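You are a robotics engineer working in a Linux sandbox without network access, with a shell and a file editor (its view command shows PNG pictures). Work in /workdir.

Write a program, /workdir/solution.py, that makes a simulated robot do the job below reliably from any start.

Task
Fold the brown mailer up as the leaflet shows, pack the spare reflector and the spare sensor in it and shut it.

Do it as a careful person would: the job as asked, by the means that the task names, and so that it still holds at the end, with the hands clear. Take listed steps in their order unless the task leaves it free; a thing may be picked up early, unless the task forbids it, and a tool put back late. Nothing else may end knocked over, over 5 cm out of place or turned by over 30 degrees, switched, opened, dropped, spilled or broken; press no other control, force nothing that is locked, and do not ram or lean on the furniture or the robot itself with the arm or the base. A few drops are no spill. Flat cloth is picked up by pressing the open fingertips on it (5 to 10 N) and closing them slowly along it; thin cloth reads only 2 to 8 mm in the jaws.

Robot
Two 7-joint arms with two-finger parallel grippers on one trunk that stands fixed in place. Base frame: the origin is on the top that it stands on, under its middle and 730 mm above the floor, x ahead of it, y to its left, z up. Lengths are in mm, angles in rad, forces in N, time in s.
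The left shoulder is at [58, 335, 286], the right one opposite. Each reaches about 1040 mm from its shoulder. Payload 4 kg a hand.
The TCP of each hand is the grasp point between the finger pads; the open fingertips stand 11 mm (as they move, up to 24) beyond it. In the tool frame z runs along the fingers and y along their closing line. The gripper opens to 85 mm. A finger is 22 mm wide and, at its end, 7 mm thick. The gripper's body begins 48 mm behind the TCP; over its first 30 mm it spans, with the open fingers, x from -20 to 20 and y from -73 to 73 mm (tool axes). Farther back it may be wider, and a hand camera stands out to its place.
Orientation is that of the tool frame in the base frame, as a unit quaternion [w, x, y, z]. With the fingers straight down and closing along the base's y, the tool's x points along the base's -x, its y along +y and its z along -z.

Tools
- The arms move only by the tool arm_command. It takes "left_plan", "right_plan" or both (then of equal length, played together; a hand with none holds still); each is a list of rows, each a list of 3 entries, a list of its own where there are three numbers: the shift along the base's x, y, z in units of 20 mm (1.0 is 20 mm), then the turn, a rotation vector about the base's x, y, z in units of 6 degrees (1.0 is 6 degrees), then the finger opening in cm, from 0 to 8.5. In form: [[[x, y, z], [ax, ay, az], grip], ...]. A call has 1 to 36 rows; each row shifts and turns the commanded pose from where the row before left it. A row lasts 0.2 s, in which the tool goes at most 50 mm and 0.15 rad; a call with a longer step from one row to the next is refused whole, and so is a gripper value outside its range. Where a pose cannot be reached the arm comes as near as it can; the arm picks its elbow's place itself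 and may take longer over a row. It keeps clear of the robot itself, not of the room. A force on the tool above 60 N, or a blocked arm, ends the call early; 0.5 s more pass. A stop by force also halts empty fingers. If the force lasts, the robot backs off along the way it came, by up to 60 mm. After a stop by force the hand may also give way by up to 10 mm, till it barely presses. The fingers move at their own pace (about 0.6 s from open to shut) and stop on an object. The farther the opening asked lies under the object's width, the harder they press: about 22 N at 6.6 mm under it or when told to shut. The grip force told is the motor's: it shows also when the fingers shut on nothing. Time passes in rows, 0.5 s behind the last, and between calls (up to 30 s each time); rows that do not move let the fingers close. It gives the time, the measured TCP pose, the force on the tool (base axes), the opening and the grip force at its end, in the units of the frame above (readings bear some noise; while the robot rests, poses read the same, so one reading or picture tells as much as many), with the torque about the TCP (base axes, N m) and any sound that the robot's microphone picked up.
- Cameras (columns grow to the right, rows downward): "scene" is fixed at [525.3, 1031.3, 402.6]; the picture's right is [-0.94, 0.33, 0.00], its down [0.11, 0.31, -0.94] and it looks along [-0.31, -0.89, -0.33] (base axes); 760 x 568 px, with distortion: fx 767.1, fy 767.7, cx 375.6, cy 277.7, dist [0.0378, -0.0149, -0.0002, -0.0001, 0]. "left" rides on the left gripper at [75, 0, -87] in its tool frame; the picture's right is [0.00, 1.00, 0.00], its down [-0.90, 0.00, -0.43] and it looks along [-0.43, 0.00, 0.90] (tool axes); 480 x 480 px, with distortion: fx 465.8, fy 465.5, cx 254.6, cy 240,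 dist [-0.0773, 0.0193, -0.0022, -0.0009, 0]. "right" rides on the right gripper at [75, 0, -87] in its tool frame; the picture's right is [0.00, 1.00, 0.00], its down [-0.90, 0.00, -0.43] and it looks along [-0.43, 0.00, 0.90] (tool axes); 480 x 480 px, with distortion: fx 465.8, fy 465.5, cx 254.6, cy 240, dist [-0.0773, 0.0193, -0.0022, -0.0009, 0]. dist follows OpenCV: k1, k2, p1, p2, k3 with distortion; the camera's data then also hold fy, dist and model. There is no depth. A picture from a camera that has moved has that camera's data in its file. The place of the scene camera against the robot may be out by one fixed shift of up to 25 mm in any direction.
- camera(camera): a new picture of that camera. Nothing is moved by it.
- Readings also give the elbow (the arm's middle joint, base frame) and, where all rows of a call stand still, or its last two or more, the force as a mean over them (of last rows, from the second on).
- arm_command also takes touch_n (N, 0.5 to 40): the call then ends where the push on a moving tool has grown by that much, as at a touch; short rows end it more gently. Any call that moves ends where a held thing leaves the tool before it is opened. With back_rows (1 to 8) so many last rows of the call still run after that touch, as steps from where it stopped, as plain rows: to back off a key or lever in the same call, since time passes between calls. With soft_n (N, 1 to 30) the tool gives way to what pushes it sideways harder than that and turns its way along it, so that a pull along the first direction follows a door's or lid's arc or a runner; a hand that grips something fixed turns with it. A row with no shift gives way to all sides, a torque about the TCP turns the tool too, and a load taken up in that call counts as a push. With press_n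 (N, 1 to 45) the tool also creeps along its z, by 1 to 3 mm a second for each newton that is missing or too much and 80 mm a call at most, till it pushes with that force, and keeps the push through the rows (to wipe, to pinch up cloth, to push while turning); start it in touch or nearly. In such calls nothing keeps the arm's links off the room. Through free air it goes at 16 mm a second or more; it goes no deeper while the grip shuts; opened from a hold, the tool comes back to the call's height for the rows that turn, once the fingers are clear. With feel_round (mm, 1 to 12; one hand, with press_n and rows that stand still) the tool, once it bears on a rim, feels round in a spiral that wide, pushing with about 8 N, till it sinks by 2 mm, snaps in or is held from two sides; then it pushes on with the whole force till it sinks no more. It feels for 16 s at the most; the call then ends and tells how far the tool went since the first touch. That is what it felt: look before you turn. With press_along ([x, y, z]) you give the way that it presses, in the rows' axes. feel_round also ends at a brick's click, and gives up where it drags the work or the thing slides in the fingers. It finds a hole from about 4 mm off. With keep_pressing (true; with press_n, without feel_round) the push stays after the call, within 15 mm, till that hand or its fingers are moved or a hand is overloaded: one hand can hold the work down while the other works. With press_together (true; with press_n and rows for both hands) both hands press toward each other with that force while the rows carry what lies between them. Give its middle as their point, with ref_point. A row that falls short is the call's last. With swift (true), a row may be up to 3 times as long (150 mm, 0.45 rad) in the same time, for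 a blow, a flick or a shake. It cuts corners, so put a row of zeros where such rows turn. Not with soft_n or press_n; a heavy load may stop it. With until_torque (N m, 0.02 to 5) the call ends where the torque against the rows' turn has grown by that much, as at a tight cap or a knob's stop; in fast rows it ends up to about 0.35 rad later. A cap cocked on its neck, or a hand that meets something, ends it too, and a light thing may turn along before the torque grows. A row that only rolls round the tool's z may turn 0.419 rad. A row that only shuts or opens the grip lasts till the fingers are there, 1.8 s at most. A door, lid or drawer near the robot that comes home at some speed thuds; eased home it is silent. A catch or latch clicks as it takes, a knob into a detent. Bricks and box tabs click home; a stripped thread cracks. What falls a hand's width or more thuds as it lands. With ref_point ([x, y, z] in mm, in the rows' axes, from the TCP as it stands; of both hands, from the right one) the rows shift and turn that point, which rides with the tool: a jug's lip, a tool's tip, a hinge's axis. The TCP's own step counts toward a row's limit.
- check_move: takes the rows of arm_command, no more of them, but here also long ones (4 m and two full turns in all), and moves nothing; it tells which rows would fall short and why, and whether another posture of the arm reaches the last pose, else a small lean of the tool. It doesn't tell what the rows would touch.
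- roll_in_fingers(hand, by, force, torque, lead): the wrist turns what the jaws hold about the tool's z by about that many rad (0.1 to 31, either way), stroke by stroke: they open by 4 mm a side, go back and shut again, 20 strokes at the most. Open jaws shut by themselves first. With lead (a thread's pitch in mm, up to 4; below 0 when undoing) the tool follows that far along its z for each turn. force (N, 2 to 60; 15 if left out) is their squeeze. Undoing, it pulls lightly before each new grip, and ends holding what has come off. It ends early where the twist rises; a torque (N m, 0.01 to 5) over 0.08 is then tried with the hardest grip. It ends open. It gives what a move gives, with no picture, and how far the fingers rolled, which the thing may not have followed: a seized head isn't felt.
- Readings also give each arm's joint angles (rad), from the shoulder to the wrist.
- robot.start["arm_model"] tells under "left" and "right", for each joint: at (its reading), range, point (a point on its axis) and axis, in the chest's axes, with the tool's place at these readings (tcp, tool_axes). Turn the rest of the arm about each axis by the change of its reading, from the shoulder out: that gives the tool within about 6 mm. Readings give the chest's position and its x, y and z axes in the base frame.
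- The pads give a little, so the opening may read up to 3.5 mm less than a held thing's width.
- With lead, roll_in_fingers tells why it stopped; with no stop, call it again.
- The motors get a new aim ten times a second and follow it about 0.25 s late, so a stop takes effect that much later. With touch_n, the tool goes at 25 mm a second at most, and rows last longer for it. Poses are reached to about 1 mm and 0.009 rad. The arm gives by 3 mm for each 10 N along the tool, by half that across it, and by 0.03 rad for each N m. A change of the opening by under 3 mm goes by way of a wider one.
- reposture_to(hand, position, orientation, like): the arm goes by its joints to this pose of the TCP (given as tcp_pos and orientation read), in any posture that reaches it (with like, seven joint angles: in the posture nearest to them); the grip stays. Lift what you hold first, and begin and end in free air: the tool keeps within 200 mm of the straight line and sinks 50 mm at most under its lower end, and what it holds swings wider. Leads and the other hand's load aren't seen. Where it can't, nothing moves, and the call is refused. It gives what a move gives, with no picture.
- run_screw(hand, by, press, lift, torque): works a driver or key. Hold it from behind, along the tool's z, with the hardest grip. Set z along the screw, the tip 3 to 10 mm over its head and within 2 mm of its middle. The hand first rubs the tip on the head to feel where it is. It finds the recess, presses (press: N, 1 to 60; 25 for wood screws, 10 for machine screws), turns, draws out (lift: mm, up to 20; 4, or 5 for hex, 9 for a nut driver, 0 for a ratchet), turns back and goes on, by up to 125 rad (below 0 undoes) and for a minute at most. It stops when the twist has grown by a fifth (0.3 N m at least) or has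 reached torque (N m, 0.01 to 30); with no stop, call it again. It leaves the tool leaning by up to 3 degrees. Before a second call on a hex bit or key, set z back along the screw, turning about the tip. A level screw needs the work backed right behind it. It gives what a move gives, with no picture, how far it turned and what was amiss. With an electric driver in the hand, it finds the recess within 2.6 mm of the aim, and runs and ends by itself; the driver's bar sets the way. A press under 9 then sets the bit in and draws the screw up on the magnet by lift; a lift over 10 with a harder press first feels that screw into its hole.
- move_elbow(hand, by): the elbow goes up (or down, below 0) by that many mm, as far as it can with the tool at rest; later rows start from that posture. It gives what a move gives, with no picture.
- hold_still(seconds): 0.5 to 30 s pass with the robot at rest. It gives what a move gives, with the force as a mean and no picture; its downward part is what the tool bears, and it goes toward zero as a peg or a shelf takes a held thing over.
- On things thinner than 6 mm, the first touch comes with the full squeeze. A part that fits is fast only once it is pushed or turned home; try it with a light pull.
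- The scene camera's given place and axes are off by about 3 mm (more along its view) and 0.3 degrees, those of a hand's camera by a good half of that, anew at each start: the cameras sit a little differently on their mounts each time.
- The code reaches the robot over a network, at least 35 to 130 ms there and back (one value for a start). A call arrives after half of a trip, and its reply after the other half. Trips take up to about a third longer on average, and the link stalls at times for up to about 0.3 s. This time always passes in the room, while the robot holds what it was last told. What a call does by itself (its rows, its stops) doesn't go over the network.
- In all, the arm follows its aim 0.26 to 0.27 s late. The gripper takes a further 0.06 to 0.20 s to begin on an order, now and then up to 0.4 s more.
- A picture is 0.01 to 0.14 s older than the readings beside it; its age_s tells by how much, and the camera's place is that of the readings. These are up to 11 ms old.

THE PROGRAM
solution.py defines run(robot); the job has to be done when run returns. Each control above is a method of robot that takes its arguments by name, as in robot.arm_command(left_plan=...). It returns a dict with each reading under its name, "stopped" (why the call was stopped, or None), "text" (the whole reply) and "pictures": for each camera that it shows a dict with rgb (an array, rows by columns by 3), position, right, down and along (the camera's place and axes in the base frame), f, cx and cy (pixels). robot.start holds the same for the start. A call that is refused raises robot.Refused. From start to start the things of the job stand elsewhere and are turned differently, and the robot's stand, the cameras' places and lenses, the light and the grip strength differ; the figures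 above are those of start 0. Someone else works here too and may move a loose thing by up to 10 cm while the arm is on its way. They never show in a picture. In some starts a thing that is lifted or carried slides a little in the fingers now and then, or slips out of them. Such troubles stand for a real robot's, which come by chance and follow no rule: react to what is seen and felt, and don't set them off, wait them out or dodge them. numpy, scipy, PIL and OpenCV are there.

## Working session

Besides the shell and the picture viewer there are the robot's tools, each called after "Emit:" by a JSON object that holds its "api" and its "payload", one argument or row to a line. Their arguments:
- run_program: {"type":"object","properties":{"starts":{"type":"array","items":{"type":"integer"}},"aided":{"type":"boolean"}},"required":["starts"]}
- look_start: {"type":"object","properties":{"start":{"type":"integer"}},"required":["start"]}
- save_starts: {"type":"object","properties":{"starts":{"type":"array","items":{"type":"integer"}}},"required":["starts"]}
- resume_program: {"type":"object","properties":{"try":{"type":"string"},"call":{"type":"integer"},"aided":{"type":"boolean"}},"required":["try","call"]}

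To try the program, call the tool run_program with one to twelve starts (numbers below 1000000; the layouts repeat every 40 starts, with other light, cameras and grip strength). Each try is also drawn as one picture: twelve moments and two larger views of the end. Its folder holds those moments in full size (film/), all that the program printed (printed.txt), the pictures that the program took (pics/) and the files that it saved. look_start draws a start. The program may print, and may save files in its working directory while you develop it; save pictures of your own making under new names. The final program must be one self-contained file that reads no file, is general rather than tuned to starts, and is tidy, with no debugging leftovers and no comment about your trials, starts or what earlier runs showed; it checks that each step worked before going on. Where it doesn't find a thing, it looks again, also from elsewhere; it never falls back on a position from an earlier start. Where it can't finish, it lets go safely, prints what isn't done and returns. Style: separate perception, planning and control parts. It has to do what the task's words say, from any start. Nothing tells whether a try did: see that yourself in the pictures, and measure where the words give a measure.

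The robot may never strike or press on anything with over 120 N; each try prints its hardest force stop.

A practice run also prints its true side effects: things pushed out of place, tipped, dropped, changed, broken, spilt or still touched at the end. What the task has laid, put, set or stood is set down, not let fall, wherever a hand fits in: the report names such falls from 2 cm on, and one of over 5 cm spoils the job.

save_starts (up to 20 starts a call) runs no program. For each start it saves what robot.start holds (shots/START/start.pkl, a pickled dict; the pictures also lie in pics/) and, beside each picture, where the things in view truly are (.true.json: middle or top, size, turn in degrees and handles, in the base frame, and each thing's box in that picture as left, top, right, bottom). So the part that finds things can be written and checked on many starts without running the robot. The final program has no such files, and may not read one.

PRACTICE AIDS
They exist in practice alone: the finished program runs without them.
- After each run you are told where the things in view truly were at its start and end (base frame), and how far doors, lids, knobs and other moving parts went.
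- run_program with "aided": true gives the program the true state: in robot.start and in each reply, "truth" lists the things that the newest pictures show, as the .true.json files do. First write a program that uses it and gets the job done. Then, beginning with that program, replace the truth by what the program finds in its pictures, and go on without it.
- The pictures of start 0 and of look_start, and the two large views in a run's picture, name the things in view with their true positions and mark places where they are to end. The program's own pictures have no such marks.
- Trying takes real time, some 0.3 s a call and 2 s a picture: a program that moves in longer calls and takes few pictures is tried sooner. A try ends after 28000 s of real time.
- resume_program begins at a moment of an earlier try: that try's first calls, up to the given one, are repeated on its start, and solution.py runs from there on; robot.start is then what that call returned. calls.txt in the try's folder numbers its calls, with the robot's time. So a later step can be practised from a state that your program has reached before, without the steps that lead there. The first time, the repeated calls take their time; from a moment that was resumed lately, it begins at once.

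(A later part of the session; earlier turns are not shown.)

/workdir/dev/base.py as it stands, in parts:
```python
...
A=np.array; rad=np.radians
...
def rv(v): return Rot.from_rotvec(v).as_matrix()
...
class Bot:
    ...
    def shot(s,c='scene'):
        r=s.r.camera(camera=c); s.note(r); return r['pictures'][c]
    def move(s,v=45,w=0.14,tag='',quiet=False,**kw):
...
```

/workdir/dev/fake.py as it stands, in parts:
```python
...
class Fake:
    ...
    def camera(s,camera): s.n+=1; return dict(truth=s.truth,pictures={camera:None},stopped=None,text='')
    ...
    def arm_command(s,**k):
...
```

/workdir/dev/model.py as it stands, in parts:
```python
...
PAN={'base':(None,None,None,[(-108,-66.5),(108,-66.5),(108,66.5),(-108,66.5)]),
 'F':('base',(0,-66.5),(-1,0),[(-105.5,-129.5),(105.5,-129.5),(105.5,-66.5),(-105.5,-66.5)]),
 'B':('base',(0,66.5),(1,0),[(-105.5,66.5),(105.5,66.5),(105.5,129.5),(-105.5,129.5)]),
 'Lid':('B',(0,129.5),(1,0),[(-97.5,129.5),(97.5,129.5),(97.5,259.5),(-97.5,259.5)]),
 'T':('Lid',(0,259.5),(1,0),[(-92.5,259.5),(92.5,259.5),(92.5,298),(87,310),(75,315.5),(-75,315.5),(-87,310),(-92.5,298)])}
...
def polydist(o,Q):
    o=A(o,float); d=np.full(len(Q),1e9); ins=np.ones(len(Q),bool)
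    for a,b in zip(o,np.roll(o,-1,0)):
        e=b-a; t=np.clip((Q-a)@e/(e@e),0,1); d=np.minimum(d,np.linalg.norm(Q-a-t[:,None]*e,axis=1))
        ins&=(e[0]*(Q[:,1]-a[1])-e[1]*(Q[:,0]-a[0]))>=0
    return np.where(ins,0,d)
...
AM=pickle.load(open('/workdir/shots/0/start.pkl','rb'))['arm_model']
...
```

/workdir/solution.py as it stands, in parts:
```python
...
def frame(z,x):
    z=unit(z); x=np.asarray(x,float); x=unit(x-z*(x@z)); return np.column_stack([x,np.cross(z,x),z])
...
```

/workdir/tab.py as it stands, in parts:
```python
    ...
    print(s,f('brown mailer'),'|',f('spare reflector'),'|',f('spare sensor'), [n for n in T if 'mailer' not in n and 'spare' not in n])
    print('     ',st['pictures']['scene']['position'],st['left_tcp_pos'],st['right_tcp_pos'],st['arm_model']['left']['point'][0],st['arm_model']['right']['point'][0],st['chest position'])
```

View /workdir/runs/039_start14/film.png

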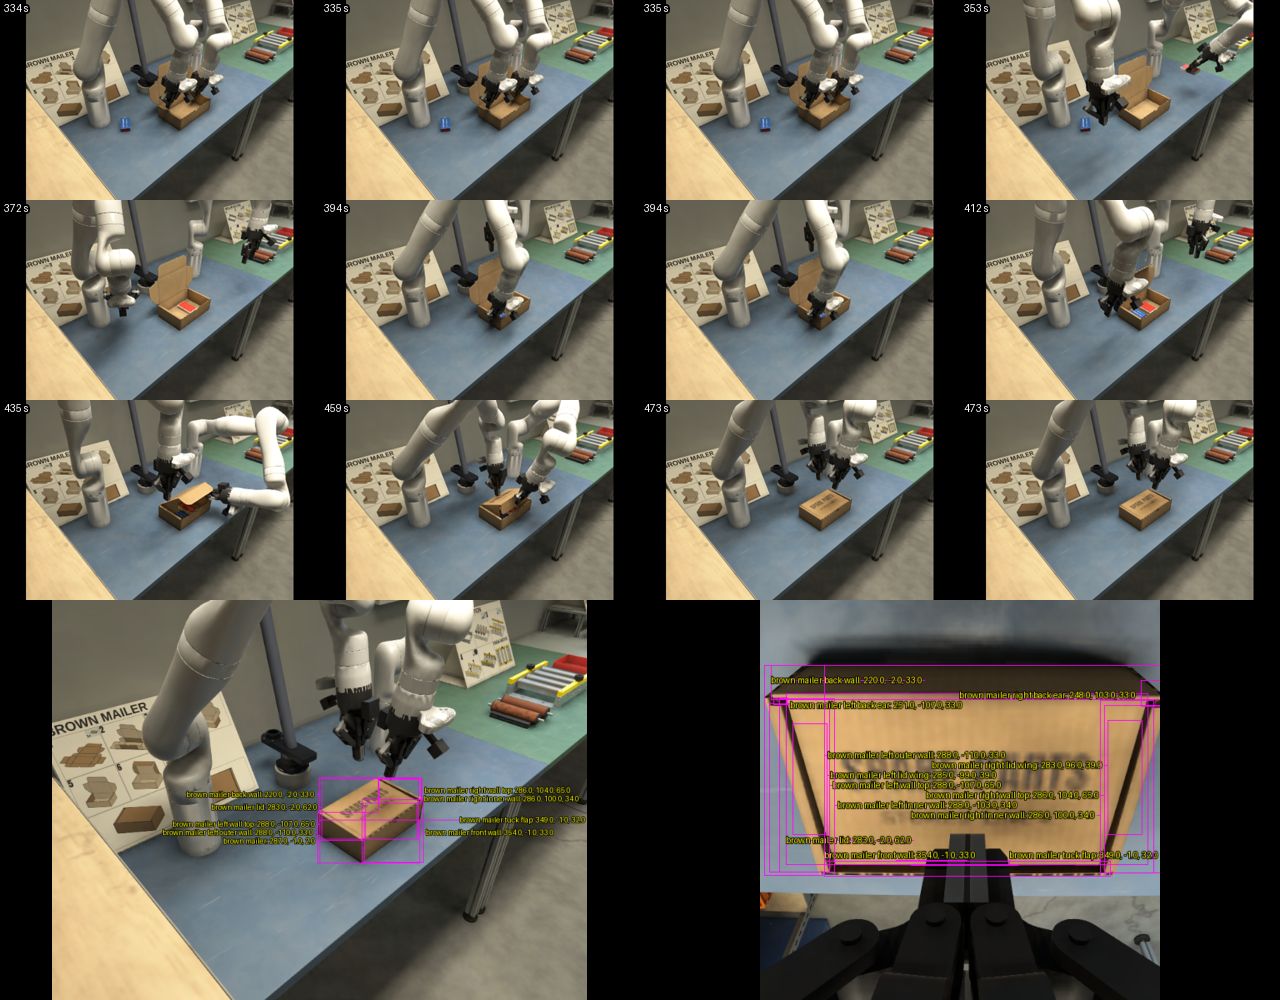

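```bash
cd /workdir
mkdir -p keep; cp -r dev keep/dev_039
```

```text
(no output)
```

```bash
cd /workdir; python - <<'E'
import cv2,numpy as np
ids=[0,1,3,5,9,12,17,18,22,23,32,35]
rows=[]
for k in range(0,12,3):
    r=[]
    for i in ids[k:k+3]:
        s=cv2.resize(cv2.imread(f'shots/{i}/pics/000_scene.png'),(321,240),interpolation=cv2.INTER_AREA)
        cv2.putText(s,str(i),(5,20),0,.7,(0,255,255),2)
        h=[cv2.resize(cv2.imread(f'shots/{i}/pics/000_{c}.png'),(120,120),interpolation=cv2.INTER_AREA) for c in('left','right')]
        r+=[s,np.vstack(h)]
    rows.append(np.hstack(r))
cv2.imwrite('/tmp/m.png',np.vstack(rows))
import pickle
for i in range(0,40,3):
    s=pickle.load(open(f'shots/{i}/start.pkl','rb')); print(i,s['left_tcp_pos'],s['left_orientation'],s['right_tcp_pos'],s['right_orientation'])
print({k:(v if k!='rgb' else v.shape) for k,v in s['pictures']['left'].items()})
E
```

```text
0 [460.7, 594.8, 271.5] [0.0, 0.0, 1.0, 0.0] [374.5, 34.9, 281.1] [0.0, 0.0, 1.0, 0.0]
3 [467.3, 418.6, 235.7] [0.001, 0.0, 1.0, 0.001] [375.5, 25.9, 253.1] [0.0, 0.0, 1.0, 0.0]
6 [508.6, 367.0, 314.4] [0.001, 0.0, 1.0, 0.0] [372.3, -53.8, 320.2] [0.0, 0.0, 1.0, 0.0]
9 [543.3, -15.5, 306.0] [0.0, 0.0, 1.0, 0.0] [62.5, -677.0, 319.4] [0.0, 0.0, 1.0, 0.0]
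12 [372.9, -50.8, 277.5] [0.0, 0.0, 1.0, -0.001] [166.3, -662.2, 279.5] [0.0, 0.0, 1.0, 0.0]
15 [415.8, 196.4, 336.2] [0.0, 0.0, 1.0, 0.0] [444.6, -117.6, 321.2] [0.0, 0.0, 1.0, 0.0]
18 [543.3, 10.5, 286.4] [0.0, 0.0, 1.0, 0.0] [457.3, -387.1, 258.0] [0.0, 0.0, 1.0, 0.0]
21 [543.4, 1.9, 302.5] [0.0, 0.0, 1.0, 0.0] [522.4, -541.7, 233.0] [0.0, 0.0, 1.0, 0.0]
24 [369.1, -72.6, 341.4] [0.0, 0.0, 1.0, 0.0] [398.0, -547.3, 290.2] [0.0, 0.0, 1.0, 0.0]
27 [542.8, -26.8, 295.3] [0.0, 0.0, 1.0, 0.0] [379.1, -499.4, 320.0] [0.0, 0.0, 1.0, 0.0]
30 [448.5, 101.4, 263.3] [0.0, 0.0, 1.0, 0.0] [499.2, -287.0, 263.1] [0.0, 0.0, 1.0, 0.0]
33 [425.0, 175.3, 260.3] [0.0, 0.0, 1.0, 0.0] [505.1, -200.6, 232.9] [0.0, 0.0, 1.0, 0.0]
36 [455.8, 59.8, 239.9] [0.0, 0.0, 1.0, 0.0] [428.8, -402.8, 339.6] [0.001, 0.0, 1.0, 0.0]
39 [433.8, 152.9, 328.5] [0.0, 0.0, 1.0, 0.0] [485.5, -243.7, 235.4] [0.0, 0.0, 1.0, 0.0]
{'position': array([358.4, 152.6, 415.8]), 'right': array([1.e-04, 1.e+00, 8.e-04]), 'down': array([ 9.027e-01, -4.000e-04,  4.304e-01]), 'along': array([ 4.304e-01,  7.000e-04, -9.027e-01]), 'f': 465.8, 'cx': 254.6, 'cy': 240.0, 'fy': 465.5, 'dist': array([-0.0773,  0.0193, -0.0022, -0.0009,  0.    ]), 'model': 'radial', 'age_s': 0.025, 'rgb': (480, 480, 3)}
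```

View /tmp/m.png

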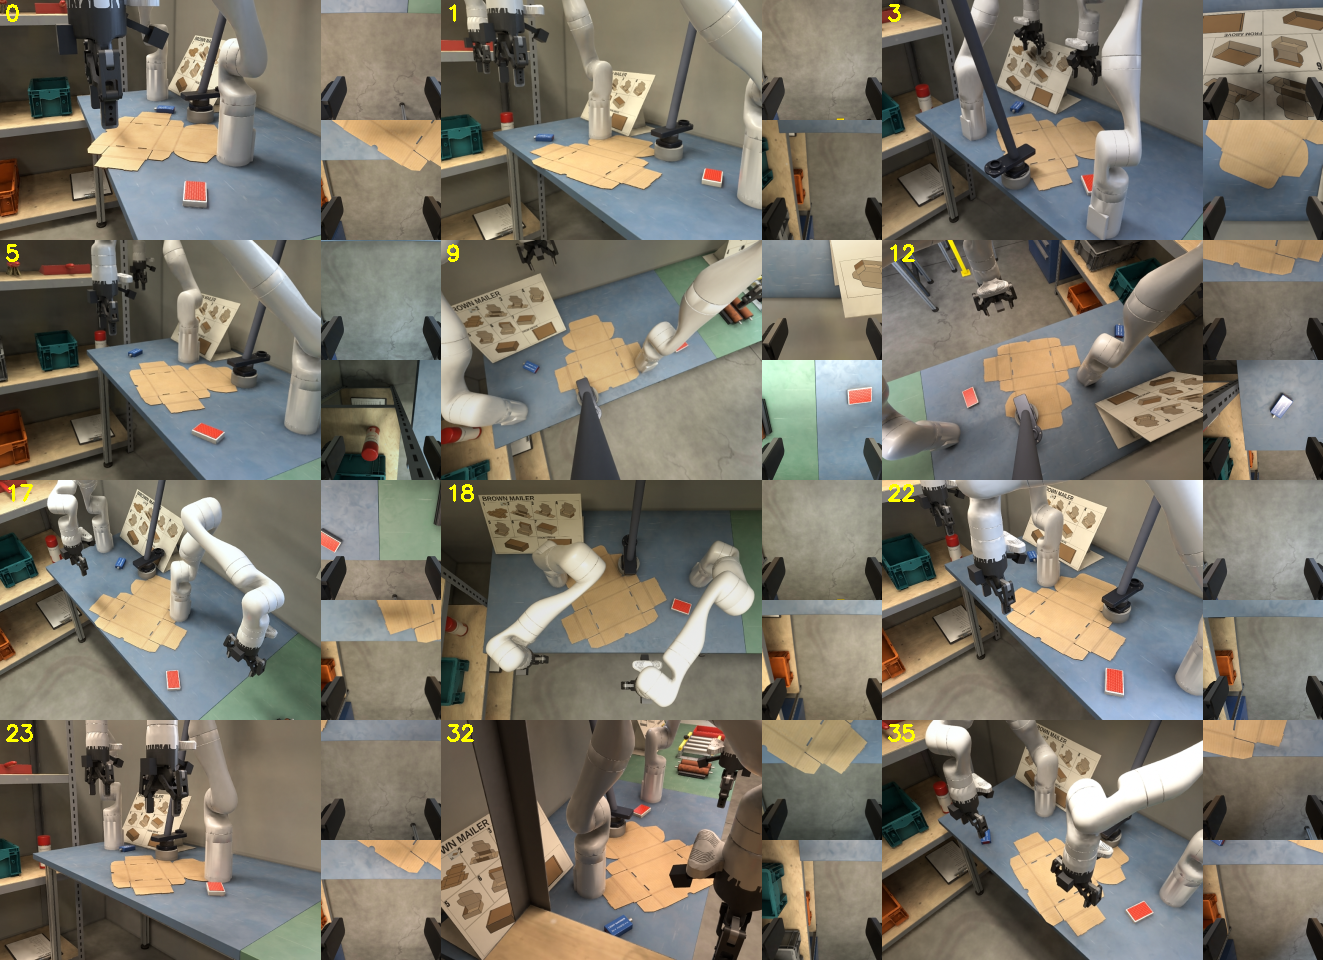

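```bash
cd /workdir; cat > dev/lay.py <<'E'
import json,numpy as np
def truth(i):
    d=json.load(open(f'/workdir/shots/{i}/pics/000_scene.true.json'))
    d=d if isinstance(d,list) else d['things']
    return {t['name']:t for t in d}
E
cd dev; python - <<'E'
from model import *; from lay import truth
print(A(AM['left']['range']).T); 
import base
B={1:A([60,330,286.]),-1:A([60,-330,286.])}
for i in range(40):
    T=truth(i); m=T['brown mailer']; M=rv([0,0,rad(m['yaw'])])[:2,:2]; O=A(m['centre'][:2])
    dist=lambda q:min(polydist(o[3],(A(q)[None]-O)@M)[0] for o in PAN.values())
    o=f"{i:2d} bases {dist([60,330]):3.0f} {dist([60,-330]):3.0f}"
    for n in('spare reflector','spare sensor'):
        if n not in T: continue
        c=A(T[n]['centre']); s=1 if c[1]>0 else -1; best=[]
        for arm in (s,-s):
            for a in (T[n]['yaw'],T[n]['yaw']+180):
                a=(a+180)%360-180
                for l in range(0,43,3):
                    W=c+333*A([np.sin(rad(l))*np.cos(rad(a)),np.sin(rad(l))*np.sin(rad(a)),np.cos(rad(l))]); d=np.linalg.norm(W-B[arm])
                    rel=(a-np.degrees(np.arctan2(*(W-B[arm])[1::-1]))+180)%360-180
                    if 262<d<715 and abs(rel)<150: best.append(f"{'own' if arm==s else 'x'}{l}@{a:.0f}"+(f"({W[0]:.0f},{W[1]:.0f})" if arm==s else '')); break
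        o+=f" | {c[0]:.0f},{c[1]:.0f} gap{dist(c[:2]):.0f} "+' '.join(best)
    print(o)
E
```

```text
[[-3.1 -2.2 -3.1  0.  -3.1 -2.  -3.1]
 [ 3.1  2.2  3.1  2.5  3.1  2.   3.1]]
 0 bases  19 209 | 244,467 gap174 own6@64(259,498) | 95,-134 gap25 own21@148(-6,-71) x0@-32 x0@148
 1 bases 257   8 | 48,200 gap144 own33@-154(-115,120) x0@-154 x0@26 | 272,-446 gap71 own3@-43(285,-458) x21@137
 2 bases 149  80 | 187,277 gap96 own24@-41(289,188) x0@-41 x0@139 | 290,-343 gap108 own6@23(322,-329) x0@-157 x0@23
 3 bases  84 195 | 163,-202 gap62 own18@56(221,-117) x0@-124 x0@56 | 313,363 gap62 own3@25(329,370) x9@-155
 4 bases   0 229 | 192,409 gap76 own21@-2(311,405) | 98,-193 gap87 own24@35(209,-115) x0@-145 x0@35
 5 bases 281  74 | 343,246 gap153 own0@114(343,246) own0@-66(343,246) x0@114 x0@-66 | 260,-510 gap128 own0@31(260,-510) own0@-149(260,-510)
 6 bases  19 199 | 290,352 gap70 own33@-95(274,171) own15@85(298,438) | 150,-247 gap85 own36@107(93,-60) x0@-73
 7 bases  79 193 | 181,340 gap94 own27@-16(326,298) x0@-16 x0@164 | 208,-265 gap83 own21@54(278,-168) x0@-126 x0@54
 8 bases 210  80 | 305,293 gap128 own3@6(322,295) x0@6 x0@-174 | 151,-409 gap111 own42@39(324,-269) x12@39
 9 bases 211   4 | 82,-558 gap199 own6@-82(87,-592) | 257,226 gap125 own15@43(320,285) x0@43 x9@-137
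10 bases 199  91 | 82,166 gap72 own24@-32(197,94) x0@148 x0@-32 | 171,-426 gap124 own24@-12(303,-454)
11 bases 158 116 | 278,355 gap150 own9@46(314,392) x18@-134 | 183,-407 gap132 own27@-83(201,-557)
12 bases 245  56 | 176,210 gap90 own24@5(311,222) x0@5 x0@-175 | 216,-619 gap260 own0@-33(216,-619) own3@147(201,-610)
13 bases  98 123 | 248,326 gap71 own18@-58(303,239) x0@-58 x0@122 | 293,-332 gap140 own6@-11(327,-339) x0@169 x0@-11
14 bases 133 168 | 207,354 gap90 own33@82(232,534) x0@82 | 159,-261 gap112 own36@-34(321,-370) x0@146 x0@-34
15 bases 165 196 | 196,401 gap166 own24@70(242,528) | 166,-242 gap81 own27@0(317,-242) x0@0 x0@-180
16 bases 270  77 | 148,209 gap121 own21@-46(231,123) x0@-46 x0@134 | 297,-478 gap107 own0@-171(297,-478) own0@9(297,-478)
17 bases  14 333 | 316,578 gap149 own0@54(316,578) | 75,-145 gap148 own18@36(158,-85) x0@36 x0@-144
18 bases 185  28 | 198,237 gap70 own30@-110(141,81) x0@70
19 bases 139  83 | 186,266 gap96 own27@-73(230,121) x6@-73 x0@107 | 289,-433 gap193 own24@-125(211,-544) own6@55(309,-404) x27@55
20 bases 193  37 | 242,184 gap62 own6@-63(258,153) x0@-63 x0@117 | 252,-596 gap267 own0@-68(252,-596)
21 bases 208  71 | 260,182 gap84 own3@15(277,187) x0@-165 x0@15 | 208,-485 gap144 own9@-14(259,-498)
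22 bases 224  33 | 245,187 gap80 own12@39(299,231) own36@-141(93,64) x0@39 x0@-141 | -7,-519 gap202 own12@-114(-35,-582)
23 bases   4 195 | 164,402 gap96 own24@45(260,498) x6@-135 | 44,-241 gap122 x0@2 x0@-178
24 bases 258  36 | 268,199 gap95 own3@0(285,199) x0@-180 x0@0 | 243,-549 gap173 own0@-71(243,-549)
25 bases 175  98 | 166,251 gap67 own36@-108(106,65) x0@72 | 233,-366 gap85 own33@72(289,-194) own42@-108(164,-578) x3@72
26 bases 199  30 | 192,256 gap135 own21@-45(276,172) x0@-45 x0@135 | 255,-574 gap244 own0@165(255,-574) own0@-15(255,-574)
27 bases 194  35 | 276,234 gap127 own6@-66(290,202) x0@114 x0@-66 | 235,-492 gap178 own9@-118(211,-538) own36@62(327,-319) x33@62
28 bases 122 143 | 208,393 gap159 own21@-18(321,356) | 223,-421 gap179 own15@-29(298,-463) x18@151
29 bases  85 129 | 256,285 gap48 own12@2(325,287) x0@-178 x0@2 | 238,-290 gap94 own39@-83(264,-498) own33@97(216,-110) x0@-83
30 bases 173 102 | 266,305 gap107 own12@-40(319,260) x0@-40 x0@140 | 179,-399 gap120 own39@53(305,-232) x9@53
31 bases 177 119 | 197,371 gap149 own36@-57(304,207) x3@-57 | 184,-342 gap85 own27@25(321,-278) x0@25 x0@-155
32 bases 231  19 | 57,186 gap87 own21@-103(30,70) x0@77 | 202,-436 gap67 own42@60(313,-243) own33@-120(111,-593) x18@60
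33 bases  58 167 | 269,371 gap131 own36@109(205,556) own24@-71(313,243) x6@-71 | 191,-397 gap194 own24@6(326,-383)
34 bases 186  91 | 26,144 gap78 own15@-117(-13,67) x0@63 x0@-117 | 209,-450 gap134 own36@-130(83,-600) own33@50(326,-311) x27@50
35 bases 173 145 | 206,277 gap122 own21@-20(318,236) x0@-20 x0@160 | 365,-398 gap129 own0@-124(365,-398) own0@56(365,-398) x30@56
36 bases 152  43 | 262,237 gap85 own12@-86(267,168) x0@94 x24@-86 | 291,-421 gap175 own27@-122(211,-549) own6@58(309,-391) x21@58
37 bases 183  53 | 260,292 gap131 own18@49(328,370) x0@49 x30@-131 | 186,-427 gap100 own21@-14(302,-456) x33@166
38 bases 140  85 | 180,308 gap85 own27@-21(321,254) x0@159 x0@-21 | 262,-374 gap150 own15@-69(293,-454)
39 bases 130  96 | 198,362 gap128 own27@54(287,484) x24@-126 x0@54 | 226,-341 gap125 own30@69(286,-186) x0@69 x0@-111
```

```bash
cd /workdir; mkdir -p src; cat > src/a_head.py <<'E'
"""Fold the flat brown mailer, pack the reflector and the sensor in it and shut it.

Parts: geometry (hand and mailer models), perception, control, planning, and the job's steps.
Lengths are in mm and angles in degrees. The mailer's own frame has u along its front wall,
v from the front wall toward the lid and z up; side +1 is the side of +u.
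"""
import cv2
import numpy as np
from scipy.optimize import least_squares
from scipy.spatial.transform import Rotation

# ------------------------------------------------------------------------------------------
# Geometry
# ------------------------------------------------------------------------------------------

X, Y, UP = np.eye(3)
HANDS = ("left", "right")
HAND = {1: "left", -1: "right"}
SIDE = {"left": 1, "right": -1}
SHOULDER = {"left": np.array([60., 330., 286.]), "right": np.array([60., -330., 286.])}
WRIST_BACK = 309.5
OPEN = 85


def vec(*values):
    return np.array(values, float)


def unit(a):
    return a / np.linalg.norm(a)


def sin(angle):
    return np.sin(np.radians(angle))


def cos(angle):
    return np.cos(np.radians(angle))


def wrap(angle):
    return (angle + 180) % 360 - 180


def bearing(a):
    return np.degrees(np.arctan2(a[1], a[0]))


def heading(angle):
    return vec(cos(angle), sin(angle), 0)


def turn(axis, angle=1.0):
    """The rotation by |axis| * angle degrees about axis."""
    return Rotation.from_rotvec(np.radians(angle) * np.asarray(axis, float)).as_matrix()


def turn_vector(rotation):
    return np.degrees(Rotation.from_matrix(rotation).as_rotvec())


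def tool_frame(z, x):
    z = unit(z)
    x = unit(x - z * (x @ z))
    return np.column_stack([x, np.cross(z, x), z])


def tool(azimuth, forward=0.0, left=0.0):
    """Fingers down, the camera's side toward azimuth, the wrist leaning toward +x and +y."""
    return turn(vec(-left, forward, 0)) @ tool_frame(-UP, heading(azimuth))


def tool_angles(rotation):
    """The azimuth and the lean (a turn vector) of a tool frame."""
    axis = np.cross(-UP, rotation[:, 2])
    size = np.linalg.norm(axis)
    lean = axis * np.degrees(np.arctan2(size, -rotation[2, 2])) / max(size, 1e-9)
    return bearing(turn(-lean) @ rotation[:, 0]), lean


def wrist_from_shoulder(hand, position, rotation):
    return position - WRIST_BACK * rotation[:, 2] - SHOULDER[hand]


def tip_length(opening):
    """How far the fingertips stand beyond the TCP."""
    return np.sqrt(57.5 ** 2 - (opening / 2 - 5.5) ** 2) - 33


def tip_corners(opening, fingers=(1, -1)):
    """Corners of the fingertips in tool axes, from the point midway between the tips."""
    profile = ((10.5, 0.5, 0), (10.5, 6.5, 0), (11, 0, -1), (11, 7, -1), (8, 13, -6.5))
    return np.array([(k * x, f * (opening / 2 + y), z) for f in fingers for k in (1, -1) for x, y, z in profile])


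def tips_at(point, rotation, opening):
    """The waypoint that has the point midway between the fingertips."""
    return point - rotation[:, 2] * tip_length(opening), rotation, opening


def tips_against(point, direction, rotation, opening=0):
    """The waypoint at which the fingertips, coming along direction, just touch the plane through point."""
    lead = (tip_corners(opening) @ rotation.T @ direction).max()
    return tips_at(point - lead * direction, rotation, opening)


def tips_on(point, rotation, opening=0):
    return tips_against(point, -UP, rotation, opening)


def with_grip(waypoint, opening):
    return waypoint[0], waypoint[1], opening


def shifted(waypoint, shift):
    return waypoint[0] + shift, waypoint[1], waypoint[2]


def drawn_back(waypoint, distance):
    return shifted(waypoint, -distance * waypoint[1][:, 2])

E
cat > src/c_control.py <<'E'

# ------------------------------------------------------------------------------------------
# Control
# ------------------------------------------------------------------------------------------


class StepFailed(Exception):
    """A step did not come out as it should."""


class Arms:
    """Takes the hands through waypoints (position, rotation, opening); None keeps an entry as it is."""

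    ROWS = 36

    def __init__(self, robot):
        self.robot = robot
        self.reply = robot.start
        self.aim = {hand: self.pose(hand) for hand in HANDS}
        self.grip = {hand: float(np.clip(self.opening(hand), 0, OPEN)) for hand in HANDS}
        self.heard = ""
        dbg_note(robot.start)  #DBG

    def pose(self, hand):
        w, x, y, z = self.reply[hand + "_orientation"]
        return vec(*self.reply[hand + "_tcp_pos"]), Rotation.from_quat([x, y, z, w]).as_matrix()

    def force(self, hand):
        return vec(*self.reply[hand + "_contact_force"])

    def opening(self, hand):
        return self.reply[hand + "_opening"]

    def here(self, hand):
        return (*self.aim[hand], self.grip[hand])

    def picture(self, camera):
        reply = self.robot.camera(camera=camera)
        dbg_note(reply, camera)  #DBG
        return View(camera, reply["pictures"][camera])

    def _rows(self, paths, speed, spin):
        """Rows for each hand, the waypoint that each row leads to, and the waypoints filled in."""
        rows, filled, owner = {hand: [] for hand in paths}, {hand: [] for hand in paths}, []
        for i in range(max(map(len, paths.values()))):
            steps = {}
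            for hand, path in paths.items():
                last = filled[hand][-1] if i else self.here(hand)
                new = [old if entry is None else entry for entry, old in zip(path[min(i, len(path) - 1)], last)]
                filled[hand].append(new)
                steps[hand] = new[0] - last[0], turn_vector(new[1] @ last[1].T), new[2]
            count = int(max(1, *(np.ceil(max(np.linalg.norm(shift) / speed, np.linalg.norm(twist) / spin))
                                 for shift, twist, _ in steps.values())))
            for hand, (shift, twist, opening) in steps.items():
                rows[hand] += [[(shift / count / 20).tolist(), (twist / count / 6).tolist(), opening / 10]] * count
            owner += [i] * count
        return rows, owner, filled

    def move(self, paths, speed=45, spin=8, carrying=False, **options):
        """Plays the paths together, at speed mm and spin degrees a row. Tells whether they ran to their end."""
        rows, owner, filled = self._rows(paths, speed, spin)
        self.heard, short = "", False
        for first in range(0, len(owner), self.ROWS):
            plans = {hand + "_plan": rows[hand][first:first + self.ROWS] for hand in paths}
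            self.reply = self.robot.arm_command(**plans, **options)
            self.heard += "".join(line for line in self.reply["text"].split("\n") if "heard" in line)
            short = short or "out of reach" in self.reply["text"]
            dbg_note(self.reply)  #DBG
            if self.reply["stopped"]:
                break
        stopped = self.reply["stopped"]
        dbg_move(self, filled)  #DBG
        for hand in paths:
            self.aim[hand] = self.pose(hand) if stopped or short else tuple(filled[hand][-1][:2])
            self.grip[hand] = filled[hand][-1][2]
        if stopped and "left the tool" in stopped and not carrying:
            row = first + int(stopped.split("row ")[1].split()[0].strip(":")) - 1
            rest = owner[min(row, len(owner) - 1)]
            return self.move({hand: filled[hand][rest:] for hand in paths}, speed, spin, **options)
        return not stopped

    def follow(self, hand, path, speed=45, spin=8, **options):
        return self.move({hand: path}, speed, spin, **options)

    def route(self, hand, goal, height=None, start=None):
        """Waypoints up, over and down to goal, turning the way that the last joint allows."""
        p0, r0, _ = start or self.here(hand)
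        p1, r1, opening = goal
        height = max(p0[2], p1[2]) if height is None else height
        (az0, lean0), (az1, lean1) = tool_angles(r0), tool_angles(r1)
        out0, out1 = (bearing(wrist_from_shoulder(hand, p, r)) for p, r in ((p0, r0), (p1, r1)))
        wound = 0 if start else -SIDE[hand] * np.degrees(self.reply[hand + "_joint angles"][6])
        twist = wrap(az1 - out1) - (wound + wrap(az0 - out0 - wound)) + out1 - out0
        path = [(vec(p0[0], p0[1], height), r0, None)]
        for k in np.linspace(0, 1, int(abs(twist) // 60) + 2)[1:]:
            point = vec(*(p0 + k * (p1 - p0))[:2], height)
            path.append((point, turn(lean0 + k * (lean1 - lean0)) @ tool(az0 + k * twist), opening))
        return path + [goal]

    def travel(self, goals, height=None, **options):
        """Goes through free air to a waypoint for each hand, and comes to rest there."""
        paths = {hand: self.route(hand, goal, height) for hand, goal in goals.items()}
        length = max(map(len, paths.values()))
        for path in paths.values():
            path[-1:-1] = [path[-2]] * (length - len(path))
            path += [path[-1]] * 3
        if not self.move(paths, **options):
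            raise StepFailed("a hand was stopped on its way: " + self.reply["stopped"])
        for hand, goal in goals.items():
            self.aim[hand] = self.pose(hand)
            if np.linalg.norm(self.aim[hand][0] - goal[0]) > 25:
                raise StepFailed(f"the {hand} hand could not reach its place")

    def reaches(self, hand, path):
        """Asks the robot whether the hand can go along the path."""
        rows, _, _ = self._rows({hand: path}, 1000, 90)
        try:
            reply = self.robot.check_move(**{hand + "_plan": rows[hand]})
        except self.robot.Refused:
            return False
        dbg("check", hand, reply)  #DBG
        return "short" not in reply["text"]
E
cat > src/dbg.py <<'E'
import sys, pickle, json
np.set_printoptions(precision=1, suppress=True, linewidth=200)
LOG=open('log.txt','w'); TRUTH={}; SEEN=[]; SHOTS=[]
SHORT={'front wall':'F','back wall':'B','lid':'Lid','tuck flap':'T','left front ear':'lfe','right front ear':'rfe','left back ear':'lbe','right back ear':'rbe','left outer wall':'lO','left wall top':'lT','left inner wall':'lI','right outer wall':'rO','right wall top':'rT','right inner wall':'rI','left lid wing':'lW','right lid wing':'rW'}
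def dbg(*a): print(*a,file=LOG,flush=True)
def dbg_caller(n=3):
    f=sys._getframe(1); out=[]
    while f and len(out)<1:
        if f.f_code.co_name not in('move','follow','travel','picture','dbg_move','dbg_note','<dictcomp>','<listcomp>'): out.append(f"{f.f_code.co_name}:{f.f_lineno}")
        f=f.f_back
    return out[0]
NCALL=[-1]
def dbg_note(r,camera=None):
    NCALL[0]+=1
    SEEN[:]=[t['name'] for t in r.get('truth',[])]
    for t in r.get('truth',[]): TRUTH[t['name']]=t
    if camera:
        with open('shots.jsonl','a') as f: print(json.dumps(dict(camera=camera,at=dbg_caller(),truth=TRUTH,seen=SEEN)),file=f)
def dbg_state():
    if 'brown mailer' not in TRUTH: return ''
    t=TRUTH['brown mailer']
    return f"box {t['centre'][0]:.0f},{t['centre'][1]:.0f} {t['yaw']:.0f} "+(f"t{t['tilt']} " if t['tilt'] else '')+' '.join(f"{v}={TRUTH['brown mailer '+k]['now']:.0f}" for k,v in SHORT.items() if 'brown mailer '+k in SEEN and abs(TRUTH['brown mailer '+k]['now'])>1.5)
def dbg_move(s,filled):
    f=lambda v:','.join(f'{x:.0f}' for x in v); o=f"#{NCALL[0]} {s.reply.get('clock',0):.0f}s {dbg_caller()}"
    for h in filled:
        p,R=s.pose(h); j=s.reply[h+'_joint angles'][6]
        o+=f" {h[0]} p{f(p)} e{f(p-filled[h][-1][0])} F{f(s.force(h))} g{s.opening(h):.0f}"+(f" j7={j}" if abs(j)>2.8 else '')
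    dbg(o.replace('-0,','0,').replace('-0 ','0 '),'|',dbg_state(),s.reply['stopped'] or '',*[l[:200] for l in s.reply['text'].split('\n') if 'reach' in l or 'heard' in l])
E
cat > dev/probe.py <<'E'
class View:
    def __init__(s,*a): pass
def run(robot):
    arms=Arms(robot)
    for az,x,y in((-90,300,240),(0,380,150),(90,300,240)):
        arms.travel({HAND[s]:(vec(x,s*y,400),tool(s*az),OPEN) for s in(1,-1)})
        for h in HANDS: arms.picture(h)
    arms.travel({HAND[s]:(vec(380,s*300,330),tool(0),OPEN) for s in(1,-1)})
    for n in('spare reflector','spare sensor'):
        if n not in TRUTH: continue
        t=TRUTH[n]; c=vec(*t['centre']); s=1 if c[1]>0 else -1; C=[]
        for k in(s,-s):
            for a in(t['yaw'],t['yaw']+180):
                for l in range(0,43,3):
                    R=turn(UP,a)@tool(0,l); g=tips_at(c,R,80); W=wrist_from_shoulder(HAND[k],g[0],R)
                    if 262<np.linalg.norm(W)<715 and abs(wrap(a-bearing(W)))<150:
                        Wp=W+SHOULDER[HAND[k]]
                        C.append((l+(45 if k!=s else 0)+(100 if k==s and Wp[0]<130 and l>15 else 0)+(30 if l>12 and abs(Wp[1])>max(450,abs(c[1])+40) else 0),k,g)); break
        for cost,k,g in sorted(C,key=lambda x:x[0]):
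            h=HAND[k]; pre=shifted(g,UP*120); dbg(n,c,cost,h)
            if arms.reaches(h,arms.route(h,pre,250)+[g]):
                arms.travel({h:pre},250); arms.picture(h); arms.follow(h,[shifted(g,UP*50)]*4); arms.picture(h)
                arms.travel({h:(vec(380,k*300,330),tool(0),OPEN)}); break
E
cat src/a_head.py src/dbg.py src/c_control.py dev/probe.py > solution.py; cat dev/fake.py
```

```text
"""dry run: python dev/fake.py prog.py [start]  -> reach, joint limits, hand-hand distance"""
import sys,pickle,json; sys.path.insert(0,'/workdir/dev')
from model import *
import model
class Fake:
    class Refused(Exception): pass
    def __init__(s,n,box):
        s.start=pickle.load(open(f'/workdir/shots/{n}/start.pkl','rb')); s.st=dict(s.start); s.n=0
        s.q={h:A(s.start[h+'_joint angles']) for h in('left','right')}
        s.p={h:(A(s.start[h+'_tcp_pos']),q2R(s.start[h+'_orientation']),85) for h in s.q}
        s.truth=[dict(name='brown mailer',centre=[box[0],box[1],2],yaw=box[2],tilt=0)]+[dict(name='brown mailer '+k,now=90) for k in SH]; s.start['truth']=s.truth
    def camera(s,camera): s.n+=1; return dict(truth=s.truth,pictures={camera:None},stopped=None,text='')
    def hold_still(s,**k): return s.st
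    def arm_command(s,**k):
        s.n+=1; P={h:k[h+'_plan'] for h in s.q if h+'_plan' in k}; bad={}; hh=1e9
        for i in range(len(next(iter(P.values())))):
            for h,rows in P.items():
                d,t,g=rows[i]; p,R,_=s.p[h]; p=p+A(d)*20; R=rv(rad(A(t)*6))@R; s.p[h]=(p,R,g*10)
                s.q[h],e=ik(h,p,R,s.q[h]); w=wrist(h,p,R)
                if e>1: bad[h+' ik']=max(bad.get(h+' ik',0),round(e))
                if w<252: bad[h+' wrist']=min(bad.get(h+' wrist',999),round(w))
                if abs(s.q[h][6])>2.85: bad[h+' j7']=round(s.q[h][6],2)
                if abs(s.q[h][5])>1.95: bad[h+' j6']=round(s.q[h][5],2)
            if np.linalg.norm(s.p['left'][0]-s.p['right'][0])<300 and i%2==0: hh=min(hh,handhand(s.p['left'],s.p['right']))
        if hh<35: bad['hh']=round(hh)
        if bad: print('   !!',s.n,bad,{h:s.p[h][0] for h in P})
        for h,(p,R,g) in s.p.items(): s.st.update({h+'_tcp_pos':list(p),h+'_orientation':R2q(R),h+'_opening':g,h+'_joint angles':list(s.q[h]),h+'_contact_force':[0,0,0]})
        s.st.update(stopped=None,text='',truth=s.truth); return dict(s.st)
if __name__=='__main__':
    G={}; exec(open(sys.argv[1]).read(),G); pr=print
    G['print']=lambda *a,**k:None
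    f=Fake(int(sys.argv[2]) if len(sys.argv)>2 else 14,(280,0,90)); G['run'](f); print('calls',f.n)
```

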